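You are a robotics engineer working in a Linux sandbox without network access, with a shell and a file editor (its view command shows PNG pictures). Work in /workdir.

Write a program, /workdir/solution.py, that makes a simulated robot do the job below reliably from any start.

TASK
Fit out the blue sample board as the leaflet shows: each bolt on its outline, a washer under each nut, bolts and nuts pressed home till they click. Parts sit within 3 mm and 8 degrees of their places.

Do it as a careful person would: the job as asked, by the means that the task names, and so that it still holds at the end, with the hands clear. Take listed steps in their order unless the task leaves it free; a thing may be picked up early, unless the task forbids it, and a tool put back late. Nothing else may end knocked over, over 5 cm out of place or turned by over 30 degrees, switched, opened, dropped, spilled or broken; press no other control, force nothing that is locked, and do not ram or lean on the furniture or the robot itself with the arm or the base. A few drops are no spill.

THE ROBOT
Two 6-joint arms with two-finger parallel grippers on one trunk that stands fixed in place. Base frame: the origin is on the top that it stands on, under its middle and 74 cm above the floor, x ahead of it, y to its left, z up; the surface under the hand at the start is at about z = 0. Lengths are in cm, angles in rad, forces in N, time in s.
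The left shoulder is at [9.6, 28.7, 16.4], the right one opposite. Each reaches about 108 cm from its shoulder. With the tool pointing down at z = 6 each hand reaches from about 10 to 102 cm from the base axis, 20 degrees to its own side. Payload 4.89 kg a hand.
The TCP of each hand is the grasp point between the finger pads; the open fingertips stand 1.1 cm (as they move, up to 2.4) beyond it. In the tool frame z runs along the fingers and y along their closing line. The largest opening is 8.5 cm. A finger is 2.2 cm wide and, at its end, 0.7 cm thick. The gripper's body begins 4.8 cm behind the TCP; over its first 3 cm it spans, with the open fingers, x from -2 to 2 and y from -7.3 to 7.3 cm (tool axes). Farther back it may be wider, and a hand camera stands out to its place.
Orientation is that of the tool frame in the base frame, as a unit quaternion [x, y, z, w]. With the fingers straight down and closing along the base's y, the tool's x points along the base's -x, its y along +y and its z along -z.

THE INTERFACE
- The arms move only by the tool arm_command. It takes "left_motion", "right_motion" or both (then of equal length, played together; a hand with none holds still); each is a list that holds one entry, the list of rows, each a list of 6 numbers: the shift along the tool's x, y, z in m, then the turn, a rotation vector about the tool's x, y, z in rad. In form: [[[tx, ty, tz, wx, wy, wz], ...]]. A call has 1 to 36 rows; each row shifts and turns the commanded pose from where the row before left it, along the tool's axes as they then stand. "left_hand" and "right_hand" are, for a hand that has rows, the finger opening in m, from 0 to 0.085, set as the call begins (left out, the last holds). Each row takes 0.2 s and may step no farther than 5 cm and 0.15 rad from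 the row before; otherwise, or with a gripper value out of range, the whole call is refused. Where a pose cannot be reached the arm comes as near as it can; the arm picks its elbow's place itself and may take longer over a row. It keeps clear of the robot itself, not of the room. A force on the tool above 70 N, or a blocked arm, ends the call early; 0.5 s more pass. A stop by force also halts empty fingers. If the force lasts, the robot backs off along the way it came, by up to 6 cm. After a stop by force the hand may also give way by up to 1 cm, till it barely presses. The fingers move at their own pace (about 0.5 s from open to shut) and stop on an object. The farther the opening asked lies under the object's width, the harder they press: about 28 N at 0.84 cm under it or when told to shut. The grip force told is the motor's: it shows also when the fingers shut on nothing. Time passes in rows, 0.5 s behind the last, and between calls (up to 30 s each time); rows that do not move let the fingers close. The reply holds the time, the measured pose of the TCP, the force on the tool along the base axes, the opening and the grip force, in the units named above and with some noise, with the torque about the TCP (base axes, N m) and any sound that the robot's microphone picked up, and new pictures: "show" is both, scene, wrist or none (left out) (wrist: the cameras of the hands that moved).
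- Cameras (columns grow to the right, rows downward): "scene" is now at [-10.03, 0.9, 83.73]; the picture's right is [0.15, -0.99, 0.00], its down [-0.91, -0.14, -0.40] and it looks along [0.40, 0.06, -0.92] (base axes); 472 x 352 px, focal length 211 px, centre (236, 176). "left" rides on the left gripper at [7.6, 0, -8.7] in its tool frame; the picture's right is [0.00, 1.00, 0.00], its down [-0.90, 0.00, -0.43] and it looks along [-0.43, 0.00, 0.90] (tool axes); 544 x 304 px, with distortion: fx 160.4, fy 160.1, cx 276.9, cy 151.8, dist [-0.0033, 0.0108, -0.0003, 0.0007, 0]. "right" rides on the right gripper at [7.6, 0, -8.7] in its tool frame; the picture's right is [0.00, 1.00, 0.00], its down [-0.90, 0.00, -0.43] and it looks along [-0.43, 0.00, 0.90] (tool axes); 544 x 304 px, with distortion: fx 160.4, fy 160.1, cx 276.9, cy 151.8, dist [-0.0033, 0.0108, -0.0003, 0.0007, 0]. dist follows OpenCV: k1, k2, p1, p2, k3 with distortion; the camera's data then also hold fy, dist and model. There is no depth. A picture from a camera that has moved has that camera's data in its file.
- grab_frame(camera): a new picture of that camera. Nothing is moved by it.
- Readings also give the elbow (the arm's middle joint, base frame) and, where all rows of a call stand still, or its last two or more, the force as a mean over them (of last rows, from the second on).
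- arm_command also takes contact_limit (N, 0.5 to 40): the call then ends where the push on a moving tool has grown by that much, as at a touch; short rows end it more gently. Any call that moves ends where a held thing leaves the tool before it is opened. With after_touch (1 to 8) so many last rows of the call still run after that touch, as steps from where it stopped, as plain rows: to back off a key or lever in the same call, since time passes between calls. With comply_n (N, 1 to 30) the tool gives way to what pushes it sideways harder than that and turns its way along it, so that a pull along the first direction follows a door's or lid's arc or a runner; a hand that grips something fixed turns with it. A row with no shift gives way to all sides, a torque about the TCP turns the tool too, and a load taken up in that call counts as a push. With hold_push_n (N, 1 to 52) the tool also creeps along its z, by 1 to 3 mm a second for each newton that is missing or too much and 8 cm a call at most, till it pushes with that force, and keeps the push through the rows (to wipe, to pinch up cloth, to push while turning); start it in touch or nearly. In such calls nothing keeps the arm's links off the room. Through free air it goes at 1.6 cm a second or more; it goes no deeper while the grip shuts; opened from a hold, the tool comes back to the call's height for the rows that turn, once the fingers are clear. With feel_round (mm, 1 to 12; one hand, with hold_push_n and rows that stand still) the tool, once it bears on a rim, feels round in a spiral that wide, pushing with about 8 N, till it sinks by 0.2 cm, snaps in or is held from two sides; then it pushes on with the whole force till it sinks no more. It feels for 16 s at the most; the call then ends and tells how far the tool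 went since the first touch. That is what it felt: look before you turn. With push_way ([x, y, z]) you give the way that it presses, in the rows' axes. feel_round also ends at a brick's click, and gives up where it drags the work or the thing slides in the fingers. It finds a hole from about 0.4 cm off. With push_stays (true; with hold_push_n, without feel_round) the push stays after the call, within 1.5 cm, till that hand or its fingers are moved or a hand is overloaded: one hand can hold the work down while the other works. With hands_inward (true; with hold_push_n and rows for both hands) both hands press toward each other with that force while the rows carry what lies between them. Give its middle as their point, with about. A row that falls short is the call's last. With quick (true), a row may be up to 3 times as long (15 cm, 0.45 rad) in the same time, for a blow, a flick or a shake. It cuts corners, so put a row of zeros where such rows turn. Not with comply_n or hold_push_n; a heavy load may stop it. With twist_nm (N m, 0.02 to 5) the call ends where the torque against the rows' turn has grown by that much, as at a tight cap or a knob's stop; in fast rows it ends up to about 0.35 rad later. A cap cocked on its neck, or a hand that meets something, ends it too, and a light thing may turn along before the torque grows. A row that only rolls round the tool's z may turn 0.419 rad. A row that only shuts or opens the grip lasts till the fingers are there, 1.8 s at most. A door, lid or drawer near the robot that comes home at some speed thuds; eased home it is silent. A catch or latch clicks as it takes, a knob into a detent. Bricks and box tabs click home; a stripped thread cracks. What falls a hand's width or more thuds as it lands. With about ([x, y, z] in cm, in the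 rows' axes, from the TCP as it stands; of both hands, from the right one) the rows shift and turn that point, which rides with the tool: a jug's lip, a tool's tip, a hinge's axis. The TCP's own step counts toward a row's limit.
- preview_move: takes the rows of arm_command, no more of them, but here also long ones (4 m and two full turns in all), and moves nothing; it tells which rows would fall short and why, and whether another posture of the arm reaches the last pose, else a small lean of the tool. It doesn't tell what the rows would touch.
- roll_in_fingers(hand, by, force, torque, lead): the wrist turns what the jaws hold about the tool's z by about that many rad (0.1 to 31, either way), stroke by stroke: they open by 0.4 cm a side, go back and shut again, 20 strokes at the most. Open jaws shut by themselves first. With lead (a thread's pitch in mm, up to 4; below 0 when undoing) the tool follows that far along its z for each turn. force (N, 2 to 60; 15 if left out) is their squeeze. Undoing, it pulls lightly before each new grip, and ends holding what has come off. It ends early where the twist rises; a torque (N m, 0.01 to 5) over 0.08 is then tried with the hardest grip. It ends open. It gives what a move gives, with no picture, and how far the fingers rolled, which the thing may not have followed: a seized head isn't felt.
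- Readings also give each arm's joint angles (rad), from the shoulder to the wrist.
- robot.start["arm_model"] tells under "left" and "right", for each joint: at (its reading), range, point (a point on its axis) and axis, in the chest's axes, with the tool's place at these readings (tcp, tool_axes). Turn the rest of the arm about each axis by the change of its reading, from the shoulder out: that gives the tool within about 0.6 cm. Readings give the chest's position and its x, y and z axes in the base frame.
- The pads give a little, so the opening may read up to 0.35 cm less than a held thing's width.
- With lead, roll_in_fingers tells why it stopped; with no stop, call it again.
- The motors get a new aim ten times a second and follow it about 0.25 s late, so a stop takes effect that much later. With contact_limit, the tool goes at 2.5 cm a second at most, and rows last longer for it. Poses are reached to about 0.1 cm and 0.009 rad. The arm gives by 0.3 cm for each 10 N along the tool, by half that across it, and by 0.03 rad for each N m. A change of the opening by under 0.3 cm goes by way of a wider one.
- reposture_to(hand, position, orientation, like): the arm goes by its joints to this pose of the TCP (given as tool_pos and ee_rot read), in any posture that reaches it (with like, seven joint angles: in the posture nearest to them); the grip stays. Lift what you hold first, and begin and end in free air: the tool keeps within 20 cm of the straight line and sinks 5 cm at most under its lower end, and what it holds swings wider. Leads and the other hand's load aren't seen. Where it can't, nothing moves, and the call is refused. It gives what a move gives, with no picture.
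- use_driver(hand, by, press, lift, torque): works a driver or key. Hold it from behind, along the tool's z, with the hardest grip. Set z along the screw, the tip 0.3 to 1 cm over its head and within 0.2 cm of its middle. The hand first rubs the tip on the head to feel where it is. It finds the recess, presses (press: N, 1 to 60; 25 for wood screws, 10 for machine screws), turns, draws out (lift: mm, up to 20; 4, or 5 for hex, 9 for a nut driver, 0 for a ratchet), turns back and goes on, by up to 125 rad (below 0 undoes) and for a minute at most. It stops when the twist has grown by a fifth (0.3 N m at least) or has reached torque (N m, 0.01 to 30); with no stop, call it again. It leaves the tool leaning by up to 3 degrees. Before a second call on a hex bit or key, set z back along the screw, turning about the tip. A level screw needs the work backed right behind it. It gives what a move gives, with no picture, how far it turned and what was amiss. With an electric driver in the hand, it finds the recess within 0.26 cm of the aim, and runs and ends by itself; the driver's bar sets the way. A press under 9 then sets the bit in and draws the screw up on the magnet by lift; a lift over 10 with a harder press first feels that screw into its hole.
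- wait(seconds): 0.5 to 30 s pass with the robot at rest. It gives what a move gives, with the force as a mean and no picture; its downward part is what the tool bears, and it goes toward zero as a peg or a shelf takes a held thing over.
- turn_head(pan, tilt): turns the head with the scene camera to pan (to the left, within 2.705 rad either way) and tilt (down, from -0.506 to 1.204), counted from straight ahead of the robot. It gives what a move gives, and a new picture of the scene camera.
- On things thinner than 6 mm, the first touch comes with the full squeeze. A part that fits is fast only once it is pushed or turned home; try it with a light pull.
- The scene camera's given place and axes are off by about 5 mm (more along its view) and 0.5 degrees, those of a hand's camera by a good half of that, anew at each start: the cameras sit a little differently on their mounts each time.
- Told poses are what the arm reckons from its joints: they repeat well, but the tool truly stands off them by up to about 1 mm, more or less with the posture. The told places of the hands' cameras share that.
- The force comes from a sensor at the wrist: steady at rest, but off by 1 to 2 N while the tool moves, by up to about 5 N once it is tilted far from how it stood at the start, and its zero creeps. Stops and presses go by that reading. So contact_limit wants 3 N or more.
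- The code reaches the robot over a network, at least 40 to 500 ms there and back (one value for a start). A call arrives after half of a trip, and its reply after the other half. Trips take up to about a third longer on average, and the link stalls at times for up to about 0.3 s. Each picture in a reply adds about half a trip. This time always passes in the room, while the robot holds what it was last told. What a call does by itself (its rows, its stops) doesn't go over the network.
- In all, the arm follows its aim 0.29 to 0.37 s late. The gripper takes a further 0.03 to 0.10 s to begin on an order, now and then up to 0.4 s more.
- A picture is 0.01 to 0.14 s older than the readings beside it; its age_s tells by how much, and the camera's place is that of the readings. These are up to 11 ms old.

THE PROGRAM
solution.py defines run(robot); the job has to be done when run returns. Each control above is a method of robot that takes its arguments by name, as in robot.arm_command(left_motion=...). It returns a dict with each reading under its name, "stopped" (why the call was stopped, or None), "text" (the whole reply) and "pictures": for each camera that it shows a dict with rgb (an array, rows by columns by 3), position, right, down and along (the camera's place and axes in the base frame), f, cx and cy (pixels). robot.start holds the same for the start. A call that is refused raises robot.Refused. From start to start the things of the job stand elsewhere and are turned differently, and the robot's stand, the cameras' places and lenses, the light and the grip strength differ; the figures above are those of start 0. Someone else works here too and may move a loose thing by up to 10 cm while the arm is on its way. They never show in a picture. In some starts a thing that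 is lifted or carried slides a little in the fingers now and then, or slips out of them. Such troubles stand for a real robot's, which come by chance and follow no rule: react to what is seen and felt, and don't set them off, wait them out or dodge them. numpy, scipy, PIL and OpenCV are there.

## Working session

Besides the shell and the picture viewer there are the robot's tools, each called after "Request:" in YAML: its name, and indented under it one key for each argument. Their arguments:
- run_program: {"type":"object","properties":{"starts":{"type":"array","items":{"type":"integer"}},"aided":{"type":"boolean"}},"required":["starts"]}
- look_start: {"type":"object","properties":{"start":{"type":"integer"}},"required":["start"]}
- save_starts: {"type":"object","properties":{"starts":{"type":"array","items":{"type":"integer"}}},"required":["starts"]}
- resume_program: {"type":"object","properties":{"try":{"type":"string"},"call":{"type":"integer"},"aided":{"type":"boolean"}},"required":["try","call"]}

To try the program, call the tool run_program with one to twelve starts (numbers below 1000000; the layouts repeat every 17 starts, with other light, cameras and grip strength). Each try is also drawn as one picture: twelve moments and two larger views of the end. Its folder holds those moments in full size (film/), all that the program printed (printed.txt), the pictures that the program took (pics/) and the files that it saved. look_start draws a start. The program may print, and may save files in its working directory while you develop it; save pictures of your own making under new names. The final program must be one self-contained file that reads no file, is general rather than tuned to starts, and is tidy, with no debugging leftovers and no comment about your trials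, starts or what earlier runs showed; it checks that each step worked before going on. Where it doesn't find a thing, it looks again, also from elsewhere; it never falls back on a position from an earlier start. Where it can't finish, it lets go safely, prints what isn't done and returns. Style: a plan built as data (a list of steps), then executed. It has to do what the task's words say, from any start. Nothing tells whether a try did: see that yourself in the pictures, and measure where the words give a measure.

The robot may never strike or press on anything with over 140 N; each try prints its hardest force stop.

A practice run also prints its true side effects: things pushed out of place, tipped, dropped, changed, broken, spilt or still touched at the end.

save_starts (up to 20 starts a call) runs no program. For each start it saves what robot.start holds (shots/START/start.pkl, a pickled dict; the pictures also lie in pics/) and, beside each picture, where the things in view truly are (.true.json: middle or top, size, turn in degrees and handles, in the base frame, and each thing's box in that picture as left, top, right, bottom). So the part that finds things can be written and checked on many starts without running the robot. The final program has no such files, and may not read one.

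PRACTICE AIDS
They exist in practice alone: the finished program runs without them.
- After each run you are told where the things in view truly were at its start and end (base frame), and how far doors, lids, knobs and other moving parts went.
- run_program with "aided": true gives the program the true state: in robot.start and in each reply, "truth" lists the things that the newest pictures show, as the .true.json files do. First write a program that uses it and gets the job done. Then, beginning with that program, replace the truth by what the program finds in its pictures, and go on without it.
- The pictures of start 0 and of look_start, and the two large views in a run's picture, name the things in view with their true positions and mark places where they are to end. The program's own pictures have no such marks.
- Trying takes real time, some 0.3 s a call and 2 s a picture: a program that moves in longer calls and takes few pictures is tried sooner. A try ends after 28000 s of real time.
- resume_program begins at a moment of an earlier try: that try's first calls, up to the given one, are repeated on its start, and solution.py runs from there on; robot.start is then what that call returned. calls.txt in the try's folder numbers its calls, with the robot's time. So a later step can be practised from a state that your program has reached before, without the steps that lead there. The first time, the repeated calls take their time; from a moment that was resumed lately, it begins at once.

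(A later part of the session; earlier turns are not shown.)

```bash
cd /workdir && wc -l src/* && diff -r dev/src_old4 src | head -300
```

```text
  175 src/a_head.py
  116 src/b_view.py
  137 src/c_board.py
  198 src/d_parts.py
  197 src/e_arm.py
  147 src/f_grasp.py
  680 src/g_job.py
 1650 total
diff -r dev/src_old4/f_grasp.py src/f_grasp.py
6a7
> ALL_ROUND = np.arange(12) * np.pi / 6
89c90
<         turns, deepest, least, clearance = np.arange(12) * np.pi / 6, part.height / 2 + WASHER_FALL, -0.15, -0.3
---
>         turns, deepest, least, clearance = ALL_ROUND, part.height / 2 + WASHER_FALL, -0.15, -0.3
108c109,119
< def drags(tops, views, on_board, axis):
---
> def clutches(part, top, axis):
>     """Rough grasps on a nut that stands or leans with its top here and its axis toward this yaw."""
>     for turn, lean, depth, margin in product(ALL_ROUND, LEANS[:5], (0.55, 0.35), (1.6, 0.9)):
>         extent = part.width * 1.15 * abs(np.cos(turn)) + part.height * abs(np.sin(turn))
>         axes = pointing_down(axis + turn, lean)
>         position = top - depth * part.width * UP - fingertip(extent) * axes[:, 2]
>         cost = 3 * abs(lean) + abs(np.sin(2 * turn)) - 4 * depth - margin
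>         yield Grasp((position, axes), extent + margin, hold_at(0, fingertip(extent), 0, lean), 0, cost)
> 
> 
> def drags(tops, views, on_board, yaws, tipping):
110,112c121,123
<     ground that way, the less. A nut that stands on its rim tips only along its axis, and under their very edge."""
<     middle, tipping = tops.mean(0), axis is not None
<     for yaw in axis + grid([0, np.pi], LEANS[:5]).sum(1) if tipping else np.arange(12) * np.pi / 6:
---
>     ground that way, the less. A nut that stands on its rim tips only under their very edge."""
>     middle = tops.mean(0)
>     for yaw in yaws:
119,120c130
<             cost = 2 * abs(lean) + 0.5 * abs(np.sin(turn)) + 0.2 * norm(top - middle) - 10 * bare
<             yield frame, way, cost + (4 * abs(np.sin(yaw - axis)) if tipping else 0)
---
>             yield frame, way, 2 * abs(lean) + 0.5 * abs(np.sin(turn)) + 0.2 * norm(top - middle) - 10 * bare
diff -r dev/src_old4/g_job.py src/g_job.py
181c181
<     def drag(self, part, tops, views, axis=None):
---
>     def drag(self, part, tops, views, yaws=ALL_ROUND, tipping=False):
188c188
<         options = drags(tops, views, over_board(self.board, tops.mean(0)), axis)
---
>         options = drags(tops, views, over_board(self.board, tops.mean(0)), yaws, tipping)
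207a208,247
>     def bare_spot(self, near, views):
>         """A point of the table near this one with bare ground all round it."""
>         def merit(spot):
>             ground = spot + grid(range(-6, 7), range(-6, 7), [0])
>             bare = np.any([view.shows_ground(ground, False) for view in views], 0).mean()
>             return 100 * bare - norm(spot - near) - self.arm.strain(spot)
> 
>         return max(grid(np.arange(16, self.arm.fence - 2, 2), range(-34, 35, 2), [0]), key=merit)
> 
>     def lift_out(self, part, top, axis, views):
>         """Take a nut just as it stands or leans, and put it down on the open table. Tells whether that was tried."""
>         arm = self.use(self.arms_for(top)[0])
>         grasp = self.choose_grasp(part, clutches(part, top, axis), top, views)
>         if grasp is None:
>             return False
>         self.tried.setdefault(part, []).append(grasp)
>         arm.grip(grasp.opening)
>         arm.travel(backed(grasp.frame, part.width))
>         arm.lower(grasp.frame)
>         arm.move(opening=0.0, rest=5)
>         trace('      clutch', part, arm.opening, arm.position - grasp.frame[0])  #dev
>         if arm.opening > part.height / 2:
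>             landing = arm.over(self.bare_spot(top, views), arm.position[2] + 0.5)
>             self.carried = part, landing
>             arm.travel(landing)
>             arm.lower((at_height(arm.position, 2.5), arm.axes))
>             self.carried, self.strays[part] = None, arm.position
>             del self.tried[part]
>         arm.grip(arm.opening + 1)
>         arm.back_off()
>         return True
> 
>     def lay_flat(self, part, top, axis, views):
>         """Have a go at a part that stands on its rim; on the board a nut has no room to be tipped over."""
>         if part.kind == "washer":
>             return self.drag(part, top[None], views)
>         yaws = axis + grid([0, np.pi], LEANS[:3]).sum(1)
>         tipped = not over_board(self.board, top) and self.drag(part, top[None], views, yaws, tipping=True)
>         return tipped or self.lift_out(part, top, axis, views)
> 
210c250
<         on its rim there is tipped over."""
---
>         on its rim there is laid flat."""
218c258
<             if shows < clarity or not self.drag(part, top[None], views, axis if part.kind == "nut" else None):
---
>             if shows < clarity or not self.lay_flat(part, top, axis, views):
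224,225c264,265
<         yield max((self.search(part, views, TABLE, self.doubts) for views in self.surveys[:1] + self.surveys[1:][-2:]),
<                   key=lambda sighting: sighting.score)
---
>         for views in self.surveys[:1] + self.surveys[:0:-1][:2]:
>             yield self.search(part, views, TABLE, self.doubts)
279c319
<         if found.pose is None or norm((found.pose - pose)[:2]) > 2.5:
---
>         if found.pose is None or norm((found.pose - pose)[:2]) > (2.5 if found.score > GOOD_FIT[part.kind] else 1):
293,296c333,336
<     def choose_grasp(self, part, sighting):
<         """The best grasp with which the arm at work can both take the part and set it; None if there is none."""
<         arm, pose, floor, blocks = self.arm, sighting.pose, self.floor_under(sighting.pose), fixtures(self.fitted)
<         near = norm((arm.position - pose[:3])[:2]) < 12
---
>     def choose_grasp(self, part, options, place, views):
>         """The best of these grasps with which the arm at work can both take the part and set it; None if none."""
>         arm, floor, blocks = self.arm, self.floor_under(place), fixtures(self.fitted)
>         near = norm(arm.position[:2] - place[:2]) < 12
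299a340,343
>         def fouling(grasp):
>             closed = intrusion(grasp.frame, min(part.width, grasp.opening), self.board, blocks)
>             return max(intrusion(*grasp[:2], self.board, blocks), closed - 0.2)
> 
304,306c348,349
<             return (grasp.cost + 0.2 * turning + 5 * repeats + by_post
<                     + 4 * ramp(intrusion(*grasp[:2], self.board, blocks), -0.25, 0.1)
<                     + 4 * crowding(*grasp[:2], sighting.views, floor > 0))
---
>             return (grasp.cost + 0.2 * turning + 5 * repeats + by_post + 4 * ramp(fouling(grasp), -0.25, 0.1)
>                     + 4 * crowding(*grasp[:2], views, floor > 0))
308,309c351
<         free = (grasp for grasp in grasps(part, pose, floor)
<                 if self.allows(*grasp[:2]) and intrusion(*grasp[:2], self.board, blocks) < 0.1)
---
>         free = (grasp for grasp in options if self.allows(*grasp[:2]) and fouling(grasp) < 0.1)
327c369
<                 grasp = self.choose_grasp(part, sighting)
---
>                 grasp = self.choose_grasp(part, grasps(part, pose, self.floor_under(pose)), pose, sighting.views)
```

```bash
cd /workdir && cat dev/build.py && cat dev/x4.py && cat dev/ed.py && ls dev && ls | head -50
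```

```text
import sys,glob,re
s=''.join(open(f).read() for f in sorted(glob.glob('/workdir/src/[a-y]_*.py')))
if 'final' in sys.argv: s=''.join(l for l in s.splitlines(True) if not l.rstrip().endswith('#dev'))
else:
    for extra in sys.argv[1:]: s+='\n'+open(extra).read()
    s+=open('/workdir/dev/devtail.py').read()
s=re.sub(r'\n+(# -{64} )',r'\n\n\n\1',s)
compile(s,'s','exec'); open('/workdir/solution.py','w').write(s); print(len(s.splitlines()),'lines')
# dev only: let parts slip on purpose, then recover for real
_CAP = [1400]
_place = Job.place; _rng = []; _slipped = set()
_P = globals().get('_P', {"bolt": 0.35, "washer": 0.25, "nut": 0.35})
def _slip(self, part, hold):
    if not _rng: _rng.append(np.random.default_rng(int(self.board[0] * 1000)))
    r, arm = _rng[0], self.arm
    if part in _slipped or r.random() > _P[part.kind]: _slipped.add(part); return _place(self, part, hold)
    _slipped.add(part); u = r.random(); setting = self.choose_setting(part, [hold]); seat = seat_frame(part, self.board, *setting)
    if u < 0.4: arm.go((at_height(arm.position, r.uniform(max(5.5, arm.position[2] + 2), 11)), arm.axes)); how = 'lift'; v = UP * 0.5
    elif u < 0.8:
        k = r.random() ** 1.5; a, b = hover(arm.frame), hover(seat); how = 'way'
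        arm.travel(arm.freed((a[0] + k * (b[0] - a[0]), a[1]))); v = (b[0] - a[0]) / norm(b[0] - a[0]) * r.uniform(0, 1.5)
    else: arm.travel(raised(seat, r.uniform(3.5, 6.5))); how = 'over'; v = 0 * UP
    arm.move((arm.position + 3 * v, arm.axes), step=max(norm(v), .1), opening=part.width + 0.7, rest=2); arm.move(rest=2); arm.grip(0.0)
    raise Setback(f"SLIP {how}")
Job.place = _slip
def sub(name,*pairs):
    import glob
    p=glob.glob(f'/workdir/src/{name}_*.py')[0] if len(name)==1 else name; s=open(p).read()
    for a,b in zip(pairs[::2],pairs[1::2]):
        if isinstance(a,tuple):
            i=s.index(a[0]); j=s.index(a[1],i) if a[1] else len(s); s=s[:i]+b+s[j:]
        else:
            assert s.count(a)==1,(s.count(a),a); s=s.replace(a,b)
    open(p,'w').write(s)
a.txt
b.txt
base.py
build.py
calls.py
cam.py
crop.py
crop2.py
devtail.py
drops.pkl
ed.py
lint.py
load.py
mkdrops.py
mkpegs.py
mkset.py
mksv.py
mont.py
mounts.pkl
pegs.pkl
pic.py
picks.pkl
poses.pkl
rep.py
replay.py
show.sh
slips.py
src_old
src_old2
src_old3
src_old4
sum.py
sv
t1.py
t10.py
t11.py
t12.py
t13.py
t14.py
t15.py
t16.py
t17.py
t18.py
t19.py
t2.py
t20.py
t21.py
t22.py
t23.py
t24.py
t25.py
t3.py
t30.py
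t4.py
t5.py
t6.py
t7.py
t8.py
t9.py
truthloc.py
where.py
x1.py
x2.py
x3.py
x4.py
x5.py
x6.py
x7.py
dev
pics
runs
shots
solution.py
src
start0
v
```

```bash
cd /workdir && cat src/a_head.py src/b_view.py
```

```text
"""Fit out the blue sample board: five bolts, then five washers, then five nuts.

Lengths are in cm, angles in rad and forces in N. A frame is a pair (position, rotation matrix).
The pose of a loose part is (x, y, z, yaw, pitch), that of the board (x, y, z, yaw).
"""
from collections import namedtuple
from contextlib import suppress
from functools import lru_cache
from itertools import groupby, islice, product

import cv2
import numpy as np
from scipy.optimize import least_squares
from scipy.spatial.transform import Rotation

# ---------------------------------------------------------------- the kit

Size = namedtuple("Size", "name thread flats head length washer washer_high nut_high")
SIZES = (
    Size("M10", 1.0, 1.7, 0.64, 6.64, 2.0, 0.20, 0.8),
    Size("M12", 1.2, 1.9, 0.75, 7.25, 2.4, 0.25, 1.0),
    Size("M16", 1.6, 2.4, 1.00, 8.00, 3.0, 0.30, 1.3),
    Size("M20", 2.0, 3.0, 1.25, 9.25, 3.7, 0.30, 1.6),
    Size("M24", 2.4, 3.6, 1.50, 10.5, 4.4, 0.40, 1.9),
)

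# The board's x runs from M10 to M24, its y from the pegs to the tips of the bolts.
BOARD_HALF = np.array([16.5, 10.0])
BOARD_TOP = 2.07
BORDER_LINE = (16.17, 9.71)
COLUMN_X = (-12.69, -6.49, -0.29, 5.91, 12.11)
PEG_Y = -5.0
HEAD_Y = -1.4
LEAFLET_HALF_WIDTH, LEAFLET_DEPTH, LEAFLET_LEAN, LEAFLET_HEIGHT = 21.0, 19.0, 13.4, 26.5


class Part(namedtuple("Part", "kind column")):
    """A bolt (x toward its tip), a washer or a nut (x toward a corner), with the origin in its middle."""

    def __str__(self):
        return f"{self.size.name} {self.kind}"

    @property
    def size(self):
        return SIZES[self.column]

    @property
    def width(self):
        """What the fingers span when they hold it."""
        return {"bolt": self.size.thread, "washer": self.size.washer, "nut": self.size.flats}[self.kind]

    @property
    def height(self):
        return {"bolt": self.size.thread, "washer": self.size.washer_high, "nut": self.size.nut_high}[self.kind]

    @property
    def lying_z(self):
        """Height of its middle over the surface that it lies on."""
        return 0.27 * self.size.flats + 0.23 * self.size.thread if self.kind == "bolt" else self.height / 2

    @property
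    def seat(self):
        """Its place, in the board's axes from the middle of the board's face."""
        size, x = self.size, COLUMN_X[self.column]
        if self.kind == "bolt":
            return np.array([x, HEAD_Y + size.length / 2, size.flats / np.sqrt(3) + 0.22])
        return np.array([x, PEG_Y, self.height / 2 + (size.washer_high if self.kind == "nut" else 0.0)])


# ---------------------------------------------------------------- geometry

UP = np.array([0.0, 0.0, 1.0])
FINGERS_DOWN = np.diag([-1.0, 1.0, -1.0])


def wrap(angle, period=2 * np.pi):
    return (angle + period / 2) % period - period / 2


def norm(vectors):
    return np.linalg.norm(vectors, axis=-1)


def rotation(vector):
    return Rotation.from_rotvec(vector).as_matrix()


def turn_between(axes, other):
    """The rotation vector, in the first axes, that takes them to the other."""
    return Rotation.from_matrix(axes.T @ other).as_rotvec()


def turned(yaw, pitch=0.0):
    """Rotation matrices for a pitch about y followed by a yaw about z."""
    yaw, pitch = np.broadcast_arrays(yaw, pitch)
    c, s, cp, sp = np.cos(yaw), np.sin(yaw), np.cos(pitch), np.sin(pitch)
    entries = [c * cp, -s, c * sp, s * cp, c, s * sp, -sp, 0 * c, cp]
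    return np.stack(entries, -1).reshape(yaw.shape + (3, 3))


def pointing_down(yaw, lean=0.0, roll=0.0):
    """Tool axes with the fingers down and the hand camera looking toward yaw."""
    return turned(yaw) @ FINGERS_DOWN @ rotation([roll, lean, 0.0])


def at_height(point, z):
    return np.array([point[0], point[1], z])


def raised(frame, by):
    return frame[0] + by * UP, frame[1]


def frame_of(pose):
    return pose[..., :3], turned(pose[..., 3], pose[..., 4])


def placed(frame, points):
    """Points given in one frame, or in a stack of frames, in the base's axes."""
    return frame[0][..., None, :] + points @ np.swapaxes(frame[1], -1, -2)


def from_board(board, points):
    return board[:3] + np.asarray(points) @ turned(board[3]).T


def to_board(board, points):
    return (np.asarray(points) - board[:3]) @ turned(board[3])


def over_board(board, points):
    return np.all(np.abs(to_board(board, points[..., :3])[..., :2]) < BOARD_HALF, -1)


def grid(*axes):
    return np.stack(np.meshgrid(*axes, indexing="ij"), -1).reshape(-1, len(axes)).astype(float)


def circle(count):
    angles = np.arange(count) * 2 * np.pi / count
    return np.stack([np.cos(angles), np.sin(angles), 0 * angles], -1)


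def climb(score, start, spread, rounds=9, count=120):
    """Maximise a vectorised score by sampling ever closer round the best samples."""
    random = np.random.default_rng(0)
    best, spread = np.array(start, float), np.array(spread, float)
    for _ in range(rounds):
        steps = random.normal(size=(count // 2, len(best))) * spread
        samples = np.vstack([best, best + steps, best - steps])
        best = samples[np.argsort(-score(samples))[:5]].mean(0)
        spread *= 0.7
    return best


def fingertip(opening):
    """How far the fingertips stand beyond the TCP: they swing on links as the gripper closes."""
    link = 5.7
    return 2.4 - 0.92 * (link - np.sqrt(link ** 2 - (opening / 2 - 0.5) ** 2))


def hand_pieces(opening):
    """The corners of the convex pieces of the gripper, in the tool frame."""
    y, z = opening / 2, fingertip(opening)
    outlines = (
        (1.1, [(y, z), (y + 0.7, z), (y + 1.4, z - 1.9), (y + 1.4, z - 3.8), (y, z - 3.8)]),
        (1.5, [(y, z - 3.8), (y + 1.6, z - 3.6), (y + 3.2, z - 4.8), (y + 3.2, z - 5.8), (y, z - 5.8)]),
        (2.0, [(y + 0.1, z - 4.2), (y + 1.5, z - 4.2), (y + 3.1, z - 5.3), (6.9, -9.0), (0.6, -8.0)]),
    )
    palm = [np.vstack([circle(12) * (3.3, 3.6, 0) - 5.9 * UP, circle(12) * (3.9, 4.3, 0) - 9.0 * UP]),
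            grid([-1.6, 1.6], [-2.1, 2.1], [-9.0, -5.0])]
    return palm + [np.array([(x, side * b, c) for x in (-half, half) for b, c in outline])
                   for side in (-1, 1) for half, outline in outlines]


# ---------------------------------------------------------------- pictures

CAMERA_IN_TOOL = np.array([7.62, 0.0, -8.68])


def ramp(value, low, high):
    return np.clip((value - low) / (high - low), 0, 1)


def sample(image, pixels):
    """Bilinear samples of an image; zero outside it."""
    flat = pixels.reshape(-1, 2).astype(np.float32)
    padded = np.zeros((len(flat) // 512 + 1, 512, 2), np.float32)
    padded.reshape(-1, 2)[:len(flat)] = flat
    values = cv2.remap(image, padded, None, cv2.INTER_LINEAR)
    return values.reshape(-1, *image.shape[2:])[:len(flat)].reshape(pixels.shape[:-1] + image.shape[2:])


class View:
    """A picture with its camera's place. Its layers are tint (log of blue over red) and shade (log of
    brightness), both counted from the table's own, how surely the pixel shows paint rather than steel, and
    whether the hand leaves it free."""

    def __init__(self, picture, tool=None, opening=None, mount=np.zeros(6), board=None):
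        self.rgb = cv2.GaussianBlur(np.asarray(picture["rgb"], np.float32), (0, 0), 0.6)
        self.focal = np.array([picture["f"], picture.get("fy", picture["f"])])
        self.centre = np.array([picture["cx"], picture["cy"]])
        self.distortion = picture.get("dist", np.zeros(5))
        told = np.array([picture["right"], picture["down"], picture["along"]]).T
        self.told_axes = Rotation.from_matrix(told).as_matrix()
        self.told_origin = np.array(picture["position"]) if tool is None else tool[0] + tool[1] @ CAMERA_IN_TOOL
        self.tool = tool
        self.set_mount(mount)
        self.layers = self._layers(self._free_pixels(opening, 3 if mount.any() else 13), self._board_pixels(board))

    def set_mount(self, mount):
        """Correct the camera's told place by a shift and a turn in its own axes."""
        self.origin = self.told_origin + self.told_axes @ mount[:3]
        self.axes = self.told_axes @ rotation(mount[3:])

    def project(self, points):
        local = (np.asarray(points) - self.origin) @ self.axes
        depth = np.maximum(local[..., 2], 0.2)
        x, y = local[..., 0] / depth, local[..., 1] / depth
        k1, k2, p1, p2, k3 = self.distortion
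        xc, yc = np.clip(x, -2.5, 2.5), np.clip(y, -2.5, 2.5)
        r2 = xc * xc + yc * yc
        gain = 1 + r2 * (k1 + r2 * (k2 + r2 * k3))
        return self.centre + self.focal * np.stack([x * gain + 2 * p1 * xc * yc + p2 * (r2 + 2 * xc * xc),
                                                    y * gain + 2 * p2 * xc * yc + p1 * (r2 + 2 * yc * yc)], -1)

    def read(self, points):
        """Tint, shade, paint and visibility at these places."""
        tint, shade, paint, free = np.moveaxis(sample(self.layers, self.project(points)), -1, 0)
        return tint, shade, paint, free > 0.99

    def detail(self, points):
        """Weight of this view for these places: grows with the pixels it has for a level square cm."""
        offset = self.origin - points
        return (offset[..., 2] / norm(offset) ** 3 * 400) ** 2

    def shows_ground(self, points, on_board):
        """Whether the bare board, or else the bare table, shows at these places."""
        tint, shade, _, seen = self.read(points)
        return seen & np.where(on_board, tint > 0.85, (np.abs(tint) < 0.12) & (shade > -0.9))

    def erase(self, points):
        """Paint table over a thing that has been taken away."""
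        mask = np.zeros(self.rgb.shape[:2], np.uint8)
        self._fill(mask, points, 1)
        self.layers[cv2.dilate(mask, None) > 0, :3] = 0

    def _fill(self, mask, points, value):
        cv2.fillConvexPoly(mask, cv2.convexHull(np.round(self.project(points)).astype(np.int32)), value)

    def _free_pixels(self, opening, margin):
        free = np.ones(self.rgb.shape[:2], np.uint8)
        if self.tool is not None:
            for piece in hand_pieces(opening):
                self._fill(free, placed(self.tool, piece), 0)
        return cv2.erode(free, np.ones((margin, margin), np.uint8))

    def _board_pixels(self, board):
        mask = np.zeros(self.rgb.shape[:2], np.uint8)
        if board is not None:
            self._fill(mask, from_board(board, grid(*((-half, half) for half in BOARD_HALF + 0.2), [0])), 1)
        return mask

    def _layers(self, free, on_board):
        red, green, blue = np.log(np.moveaxis(self.rgb, -1, 0) + 8)
        layers = np.dstack([blue - red, np.log(self.rgb.mean(-1) + 8), green - (red + blue) / 2, free])
        layers = layers.astype(np.float32)
        pixels = self.project(grid(np.arange(-4, 56, 0.7), np.arange(-46, 70, 0.7), [0]))
        top = sample(layers, pixels)
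        clipped = sample(self.rgb, pixels)[:, 0] > 245
        glaring = (clipped * top[:, 3]).sum() > 0.1 * top[:, 3].sum()
        usable = (top[:, 3] > 0.99) & (top[:, 0] > -0.6) & (top[:, 0] < -0.04)
        top = top[usable & ~clipped if (usable & ~clipped).sum() > 100 else usable]
        if len(top):
            counts, edges = np.histogram(top[:, 0], np.arange(-0.62, 0, 0.02))
            commonest = edges[np.convolve(counts, [1, 2, 3, 2, 1], "same").argmax()] + 0.01
            layers[..., :3] -= np.median(top[np.abs(top[:, 0] - commonest) < 0.06, :3], 0)
        if glaring:
            layers[..., 0] *= 1 - ramp(self.rgb[..., 0], 240, 251) * (1 - 0.6 * ramp(blue - red, -0.03, 0))
        # Broad glare is the table's; narrow white highlights are steel.
        narrow = cv2.morphologyEx(layers[..., 1], cv2.MORPH_TOPHAT, np.ones((17, 17), np.uint8))
        highlight = ramp(narrow, 0.15, 0.4) * ramp(self.rgb.min(-1), 190, 225)
        layers[..., 0] += highlight * np.maximum(0.33 - layers[..., 0], 0)
        # The next table is greener than steel; the board's print and pegs are a shade redder.
        tint, _, greenness, _ = np.moveaxis(layers, -1, 0)
        green_over_red = cv2.GaussianBlur(greenness + np.interp(tint, (0, 0.34, 0.6), (0, 0.17, 0.19)), (0, 0), 0.6)
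        printed = on_board * ramp(green_over_red, 0.135, 0.11) * (1 - highlight)
        layers[..., 2] = np.maximum(ramp(greenness, 0.1, 0.17), printed)
        return layers
```

```bash
cd /workdir && cat src/e_arm.py src/f_grasp.py
```

```text
# ---------------------------------------------------------------- moving an arm

WIDE_OPEN = 8.5
LIFT_Z, TRAVEL_Z, SURVEY_Z, PARK_Z = 8.0, 11.5, 16.0, 42.0
ARM_OFFSET = 13.33
EASY_REACH = (23.0, 84.0)
STIFFNESS = np.array([67.0, 67.0, 33.0])


class Setback(Exception):
    """A step did not work, and is to be begun again."""


class Link:
    """The robot, with an ear on every reply: it counts the parts that click home, less those that pop out again."""

    def __init__(self, robot):
        self.robot = robot
        self.clicks = 0

    def call(self, control, **arguments):
        try:
            reply = getattr(self.robot, control)(**arguments)
        except self.robot.Refused as refusal:
            raise Setback(f"the robot refused: {refusal}") from refusal
        heard = str(reply.get("heard", ""))
        self.clicks += heard.count("snap") + heard.count("click") - heard.count("pop")
        return reply


def lifted(frame):
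    return raised(frame, max(LIFT_Z - frame[0][2], 0))


def hover(frame):
    """The frame lifted off the table, then drawn back along the fingers to the height of travel."""
    position, axes = lifted(frame)
    return position + axes[:, 2] / axes[2, 2] * max(TRAVEL_Z - position[2], 0), axes


class Arm:
    def __init__(self, link, side):
        self.link, self.side = link, side
        self.sign = 1 if side == "left" else -1
        self.base = np.array([6.0, 42.0 * self.sign])
        self.mount = np.zeros(6)
        self.fence = np.inf
        self._note(link.robot.start)

    def _note(self, reply):
        self.position = np.array(reply[f"{self.side}_tool_pos"], float)
        self.axes = Rotation.from_quat(reply[f"{self.side}_ee_rot"]).as_matrix()
        self.force = np.array(reply[f"{self.side}_force"], float)
        self.opening = reply[f"{self.side}_opening"]

    @property
    def frame(self):
        return self.position, self.axes

    def polar(self, frame):
        """A frame as the arm's azimuth, reach and height, and the hand's spin, lean and roll."""
        offset = frame[0][:2] - self.base
        reach = np.sqrt(max(offset @ offset - ARM_OFFSET ** 2, 1.0))
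        azimuth = wrap(np.arctan2(offset[1], offset[0]) + self.sign * np.arctan2(ARM_OFFSET, reach))
        yaw = 2 * np.arctan2(*Rotation.from_matrix(frame[1] @ FINGERS_DOWN).as_quat()[2:])
        roll, lean, _ = turn_between(pointing_down(yaw), frame[1])
        return np.array([azimuth, reach, frame[0][2], wrap(yaw - azimuth), lean, roll])

    def from_polar(self, azimuth, reach, z, spin=0.0, lean=0.0, roll=0.0):
        position = at_height(self.base, z) + turned(azimuth) @ (reach, -self.sign * ARM_OFFSET, 0)
        return position, pointing_down(azimuth + spin, lean, roll)

    def over(self, point, z, spin=0.0):
        """An upright frame over this point, spun from the way that the arm reaches out."""
        position = at_height(point, z)
        return position, pointing_down(self.polar((position, FINGERS_DOWN))[0] + spin)

    def strain(self, point):
        """How awkward it is for this arm to work at this point of the table. As it reaches across, its wrist
        stands out toward the fence."""
        azimuth, reach = self.polar(self.over(point, 0))[:2]
        jutting = max(point[0] - self.fence - ARM_OFFSET * (0.85 + self.sign * np.sin(azimuth)), 0)
        return abs(reach - np.clip(reach, *EASY_REACH)) + 0.02 * reach + jutting

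    def freed(self, frame):
        """The nearest frame where the hand can turn freely: off the arm's base, the camera post and the fence."""
        azimuth, reach, *rest = self.polar(frame)
        position, axes = self.from_polar(azimuth, max(reach, 28), *rest)
        position[0] = np.clip(position[0], 20 if abs(position[1]) < 28 else -np.inf, self.fence)
        return position, axes

    def swing(self, start, goal):
        """Frames on a way round the arm's own base, on which the wrist doesn't wind up."""
        first = self.polar(start)
        change = self.polar(goal) - first
        count = int(max(abs(change[0]) / 0.25, abs(change[3]) / 0.8)) + 1
        return [self.freed(self.from_polar(*(first + change * k / count))) for k in range(1, count)] + [goal]

    def route(self, goal):
        """Frames on a way up, across and down."""
        start, end = hover(self.frame), hover(goal)
        near = norm(start[0] - end[0]) < 14 and norm(turn_between(start[1], end[1])) < 0.5
        near &= abs(self.polar(start)[3] - self.polar(end)[3]) < np.pi
        across = [] if near else [self.freed(start), *self.swing(self.freed(start), self.freed(end))]
        return [lifted(self.frame), start, *across, end, lifted(goal), goal]

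    def _rows(self, frames, step, turn):
        rows, (position, axes) = [], self.frame
        for target, target_axes in frames:
            shift, spin = target - position, turn_between(axes, target_axes)
            count = int(np.ceil(max(norm(shift) / step, norm(spin) / turn) - 1e-6))
            for _ in range(count):
                rows.append(np.append(shift @ axes / count / 100, spin / count).tolist())
                axes = axes @ rotation(spin / count)
            position = target
        return rows

    def reaches(self, goal):
        """Whether the arm can take the route to this frame, with a little room to spare on the way down."""
        way = self.route(goal)
        way[-3:] = [(position + side, axes) for position, axes in way[-3:] for side in circle(4)]
        reply = self.link.call("preview_move", **{f"{self.side}_motion": [self._rows(way, 100, 2.0)[:36]]})
        return "would fall short" not in reply["text"]

    def move(self, *frames, opening=None, step=4.5, rest=0, **options):
        """Go through these frames, then rest for so many rows; gives the last reply."""
        rows = self._rows(frames, step, 0.145) + [[0.0] * 6] * rest or [[0.0] * 6]
        if opening is not None:
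            options[f"{self.side}_hand"] = float(min(opening, WIDE_OPEN)) / 100
        while True:
            options[f"{self.side}_motion"], rows = [rows[:36]], rows[36:]
            reply = self.link.call("arm_command", **options)
            self._note(reply)
            if reply["stopped"] or not rows:
                return reply

    def go(self, *frames, **options):
        """A move that has to arrive."""
        for way in (frames, frames[-1:]):
            if self.move(*way, **options)["stopped"]:
                raise Setback(f"the {self.side} arm was stopped")
            miss = norm(self.position - way[-1][0]) + 8 * norm(turn_between(self.axes, way[-1][1]))
            if not 1 < miss < 3:
                break
        if miss > 1:
            raise Setback(f"the {self.side} arm fell short")

    def travel(self, goal):
        """Take the route to this frame, feeling the way wherever the hand is low enough to meet things."""
        way = self.route(goal)
        first = 2 if self.position[2] < TRAVEL_Z - 0.5 else 0
        if first:
            self.go(*way[:first], contact_limit=12)
        if goal[0][2] < TRAVEL_Z - 0.5:
            self.go(*way[first:-2])
            self.go(*way[-2:], contact_limit=8)
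        else:
            self.go(*way[first:])

    def shift(self, by, **options):
        return self.move((self.position + by, self.axes), **options)

    def lower(self, frame, limit=4):
        """Go gently toward this frame; tells whether something stopped the hand."""
        return bool(self.move(frame, step=0.2, contact_limit=limit)["stopped"])

    def home_in(self, frame, **options):
        for _ in range(3):
            self.go(frame, step=1.0, rest=1, **options)
            if norm((self.position - frame[0])[:2]) < 0.04:
                break

    def grip(self, opening):
        self.move(opening=opening, rest=3)

    def look(self, board=None):
        picture = self.move(rest=1, show="wrist")["pictures"][self.side]
        return View(picture, self.frame, self.opening, self.mount, board)

    def back_off(self):
        """Get up and into the open as far as possible, whatever went wrong."""
        for onward in (lifted, hover, self.freed, hover):
            self.move(onward(self.frame), contact_limit=15)

    def unpark(self):
        self.go(*self.swing(self.frame, self._ready()))

    def park(self):
        """Swing round to the back, where the shoulder and the elbow leave the table to the other arm."""
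        parked = self.from_polar(2.85 * self.sign, 44, PARK_Z)
        if self.position[2] < PARK_Z - 1:
            self.travel(self._ready())
        if norm(self.position - parked[0]) > 1:
            self.go(*self.swing(self.frame, parked))

    def _ready(self):
        return self.from_polar(0.0, 32, PARK_Z)
# ---------------------------------------------------------------- choosing a grasp

# hold is the part's frame in the tool's axes; slack is how far short of its frame the grasp still holds.
Grasp = namedtuple("Grasp", "frame opening hold slack cost")
CAMERA_BODY = grid([5, 10], [-2.5, 2.5], [-12, -7])
LEANS = (0, 0.2, -0.2, 0.4, -0.4, 0.6, -0.6)
ALL_ROUND = np.arange(12) * np.pi / 6
WASHER_FALL = 0.5


def clear_of_leaflet(frame, opening, leaflet):
    """Whether the hand keeps off the leaflet and whatever stands behind it."""
    points = placed(frame, np.vstack(hand_pieces(opening) + [CAMERA_BODY]))
    depth, across, z = ((points - at_height(leaflet, 0)) @ turned(leaflet[2])).T
    over_face = (z * LEAFLET_LEAN - depth * LEAFLET_HEIGHT) / np.hypot(LEAFLET_LEAN, LEAFLET_HEIGHT)
    gaps = np.minimum(np.maximum(over_face, np.abs(across) - LEAFLET_HALF_WIDTH), LEAFLET_DEPTH - depth)
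    return bool(np.all(gaps > np.minimum(0.4 * z - 0.8, 1.2)))


def fixtures(fitted):
    """The board and what stands on it, as upright blocks in its axes: x, y, half length along each, and top."""
    blocks = [(0, 0, *BOARD_HALF, 0)]
    for column, (size, x) in enumerate(zip(SIZES, COLUMN_X)):
        bolt, shank = Part("bolt", column), size.thread / 2
        peg = 0.55 * size.flats if Part("nut", column) in fitted else shank
        blocks.append((x, PEG_Y, peg, peg, size.washer_high + size.nut_high + 0.3))
        for clip in (size.head + 0.5, size.length - 1.2):
            blocks.append((x, HEAD_Y + clip, shank + 0.45, 0.45, bolt.seat[2] + shank))
        if bolt in fitted:
            blocks.append((x, bolt.seat[1], shank, size.length / 2, bolt.seat[2] + shank))
            blocks.append((x, HEAD_Y + size.head / 2, 0.55 * size.flats, size.head / 2, 2 * bolt.seat[2]))
    return np.array(blocks)


def intrusion(frame, opening, board, blocks):
    """How deep the fingers would stand in these blocks; below zero, how far they keep off."""
    x, side, up = grid(np.linspace(-1.1, 1.1, 5), [-1, 1], np.arange(0, 4.9, 0.3)).T
    back = np.interp(up, (0, 1.9, 3.6, 4.8), (0.7, 1.4, 1.5, 3.2))
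    points = np.vstack([np.stack([x, side * (opening / 2 + out), fingertip(opening) - up], -1) for out in (0, back)])
    points = to_board(board, placed(frame, points))[:, None]
    inside = (blocks[:, 2:4] - np.abs(points[..., :2] - blocks[:, :2])).min(-1)
    return np.minimum(inside, blocks[:, 4] - points[..., 2]).max()


def crowding(frame, opening, views, on_board):
    """The share of the room that the fingers need through which no view shows bare ground."""
    y, z = opening / 2, fingertip(opening)
    points = placed(frame, np.array([(x, side * (y + out), z - up) for x in (-1.2, 0, 1.2) for side in (-1, 1)
                                     for out, up in ((0.2, 0.2), (0.9, 0.2), (1.5, 1.8), (3.0, 4.5))]))
    return 1 - np.any([view.shows_ground(points, on_board) for view in views], 0).mean()


def likeness(grasp, other):
    """From 0 to 1, how surely this grasp meets whatever stopped the other."""
    apart = np.arccos(np.minimum(np.abs((grasp.frame[1] * other.frame[1]).sum(0)), 1))
    moved = norm((grasp.frame[0] - other.frame[0])[:2])
    return np.exp(-2 * apart[1] - apart[2] - 0.4 * moved - max(other.opening - grasp.opening, 0))


def renewed(grasp, others):
    """Of these grasps, the one most like that one."""
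    def change(other):
        return norm(other.hold[0] - grasp.hold[0]) + 5 * norm(turn_between(other.frame[1], grasp.frame[1]))

    return min((other for other in others if other.opening == grasp.opening), key=change, default=grasp)


def backed(frame, by):
    """The frame raised by so much, on a way square to the line that the fingers close along."""
    way = UP - frame[1][2, 1] * frame[1][:, 1]
    return frame[0] + by * way / way[2], frame[1]


def hold_at(along, beyond, turn, lean):
    """The frame, in the tool's axes, of a part whose point along its x lies so far beyond the TCP."""
    axes = pointing_down(turn, lean).T
    return beyond * UP - along * axes[:, 0], axes


def grasps(part, pose, floor):
    """Ways to take the part: as deep in the fingers as the floor under it, and later the board, allow."""
    size, (centre, axes) = part.size, frame_of(pose)
    rolls, shifts, clearance = (0,), (0,), 0.1
    if part.kind == "bolt":
        turns, deepest, least = (0, np.pi), min(part.seat[2] - 0.3, 1.1), 0.25
        # The shank's middle is free in the rest, and somewhat more of it between the board's clips.
        rolls, shifts = LEANS[:5], (0, size.head + 2.5 - size.length / 2, 0.3 * size.length - 1.55)
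    elif part.kind == "washer":
        # Beside a washer that lies flat, the fingertips have to feel for the floor.
        turns, deepest, least, clearance = ALL_ROUND, part.height / 2 + WASHER_FALL, -0.15, -0.3
    else:
        turns, deepest, least = np.arange(6) * np.pi / 3, 0.4 * part.height - 0.1, -0.05
    for turn, lean, roll, along, margin in product(turns, LEANS, rolls, shifts, (1.1, 0.5)):
        opening = part.width + margin
        tool = axes @ rotation([roll, 0, 0]) @ pointing_down(turn, lean)
        corner = 1.1 * abs(tool[2, 0]) + (opening / 2 + 0.7) * abs(tool[2, 1])
        depth = min((centre[2] - floor - clearance - corner) / -tool[2, 2],
                    (deepest - 1.1 * abs(np.sin(lean))) / np.cos(lean))
        slack = depth + 0.5 * abs(lean) - least
        if slack >= 0 and tool[2, 2] < -0.7:
            beyond = fingertip(part.width) - depth
            position = centre + along * axes[:, 0] - beyond * tool[:, 2]
            hold = hold_at(along, beyond, turn if part.kind == "bolt" else 0, lean)
            off_middle = (along != 0) * (2 if centre[2] > part.lying_z + 1 else 0.3)
            cost = 5 * abs(lean) + 5 * abs(tool[2, 1]) + off_middle - 0.6 * margin
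            yield Grasp((position, tool), opening, hold, slack, cost)


def clutches(part, top, axis):
    """Rough grasps on a nut that stands or leans with its top here and its axis toward this yaw."""
    for turn, lean, depth, margin in product(ALL_ROUND, LEANS[:5], (0.55, 0.35), (1.6, 0.9)):
        extent = part.width * 1.15 * abs(np.cos(turn)) + part.height * abs(np.sin(turn))
        axes = pointing_down(axis + turn, lean)
        position = top - depth * part.width * UP - fingertip(extent) * axes[:, 2]
        cost = 3 * abs(lean) + abs(np.sin(2 * turn)) - 4 * depth - margin
        yield Grasp((position, axes), extent + margin, hold_at(0, fingertip(extent), 0, lean), 0, cost)


def drags(tops, views, on_board, yaws, tipping):
    """Frames with the shut fingertips on one of these points, each with a way to draw it and a cost: the more bare
    ground that way, the less. A nut that stands on its rim tips only under their very edge."""
    middle = tops.mean(0)
    for yaw in yaws:
        ground = placed((at_height(middle, BOARD_TOP * on_board), turned(yaw)), grid(range(2, 9), range(-4, 5), [0]))
        way, bare = turned(yaw)[:, 0], np.any([view.shows_ground(ground, on_board) for view in views], 0).mean()
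        for top, turn, lean in product(tops, np.arange(4) * np.pi / 2, LEANS):
            axes = pointing_down(yaw + turn, lean)
            edge = -way @ axes * (1.0, 0.6, 0) * tipping
            frame = top - axes @ (-1.1 * np.sign(lean) or edge[0], edge[1], fingertip(0)), axes
            yield frame, way, 2 * abs(lean) + 0.5 * abs(np.sin(turn)) + 0.2 * norm(top - middle) - 10 * bare


def touches(part):
    """Holds in which the fingertips rest on top of the part."""
    return [hold_at(0, fingertip(0) + part.height / 2 / np.cos(lean) + 1.1 * abs(np.tan(lean)), turn, lean)
            for lean in LEANS[:5] for turn in (0, np.pi)]


def seat_turns(part):
    """The turns about the upright in which the part may be set; at 0 and pi the fingers keep farthest off the bolts."""
    return (0,) if part.kind == "bolt" else np.arange(6) * np.pi / 3


def seat_frame(part, board, hold, turn):
    """Where the tool is when the part that it holds sits in its place."""
    axes = turned(board[3] + np.pi / 2 + turn) @ hold[1].T
    return from_board(board, part.seat) - axes @ hold[0], axes
```

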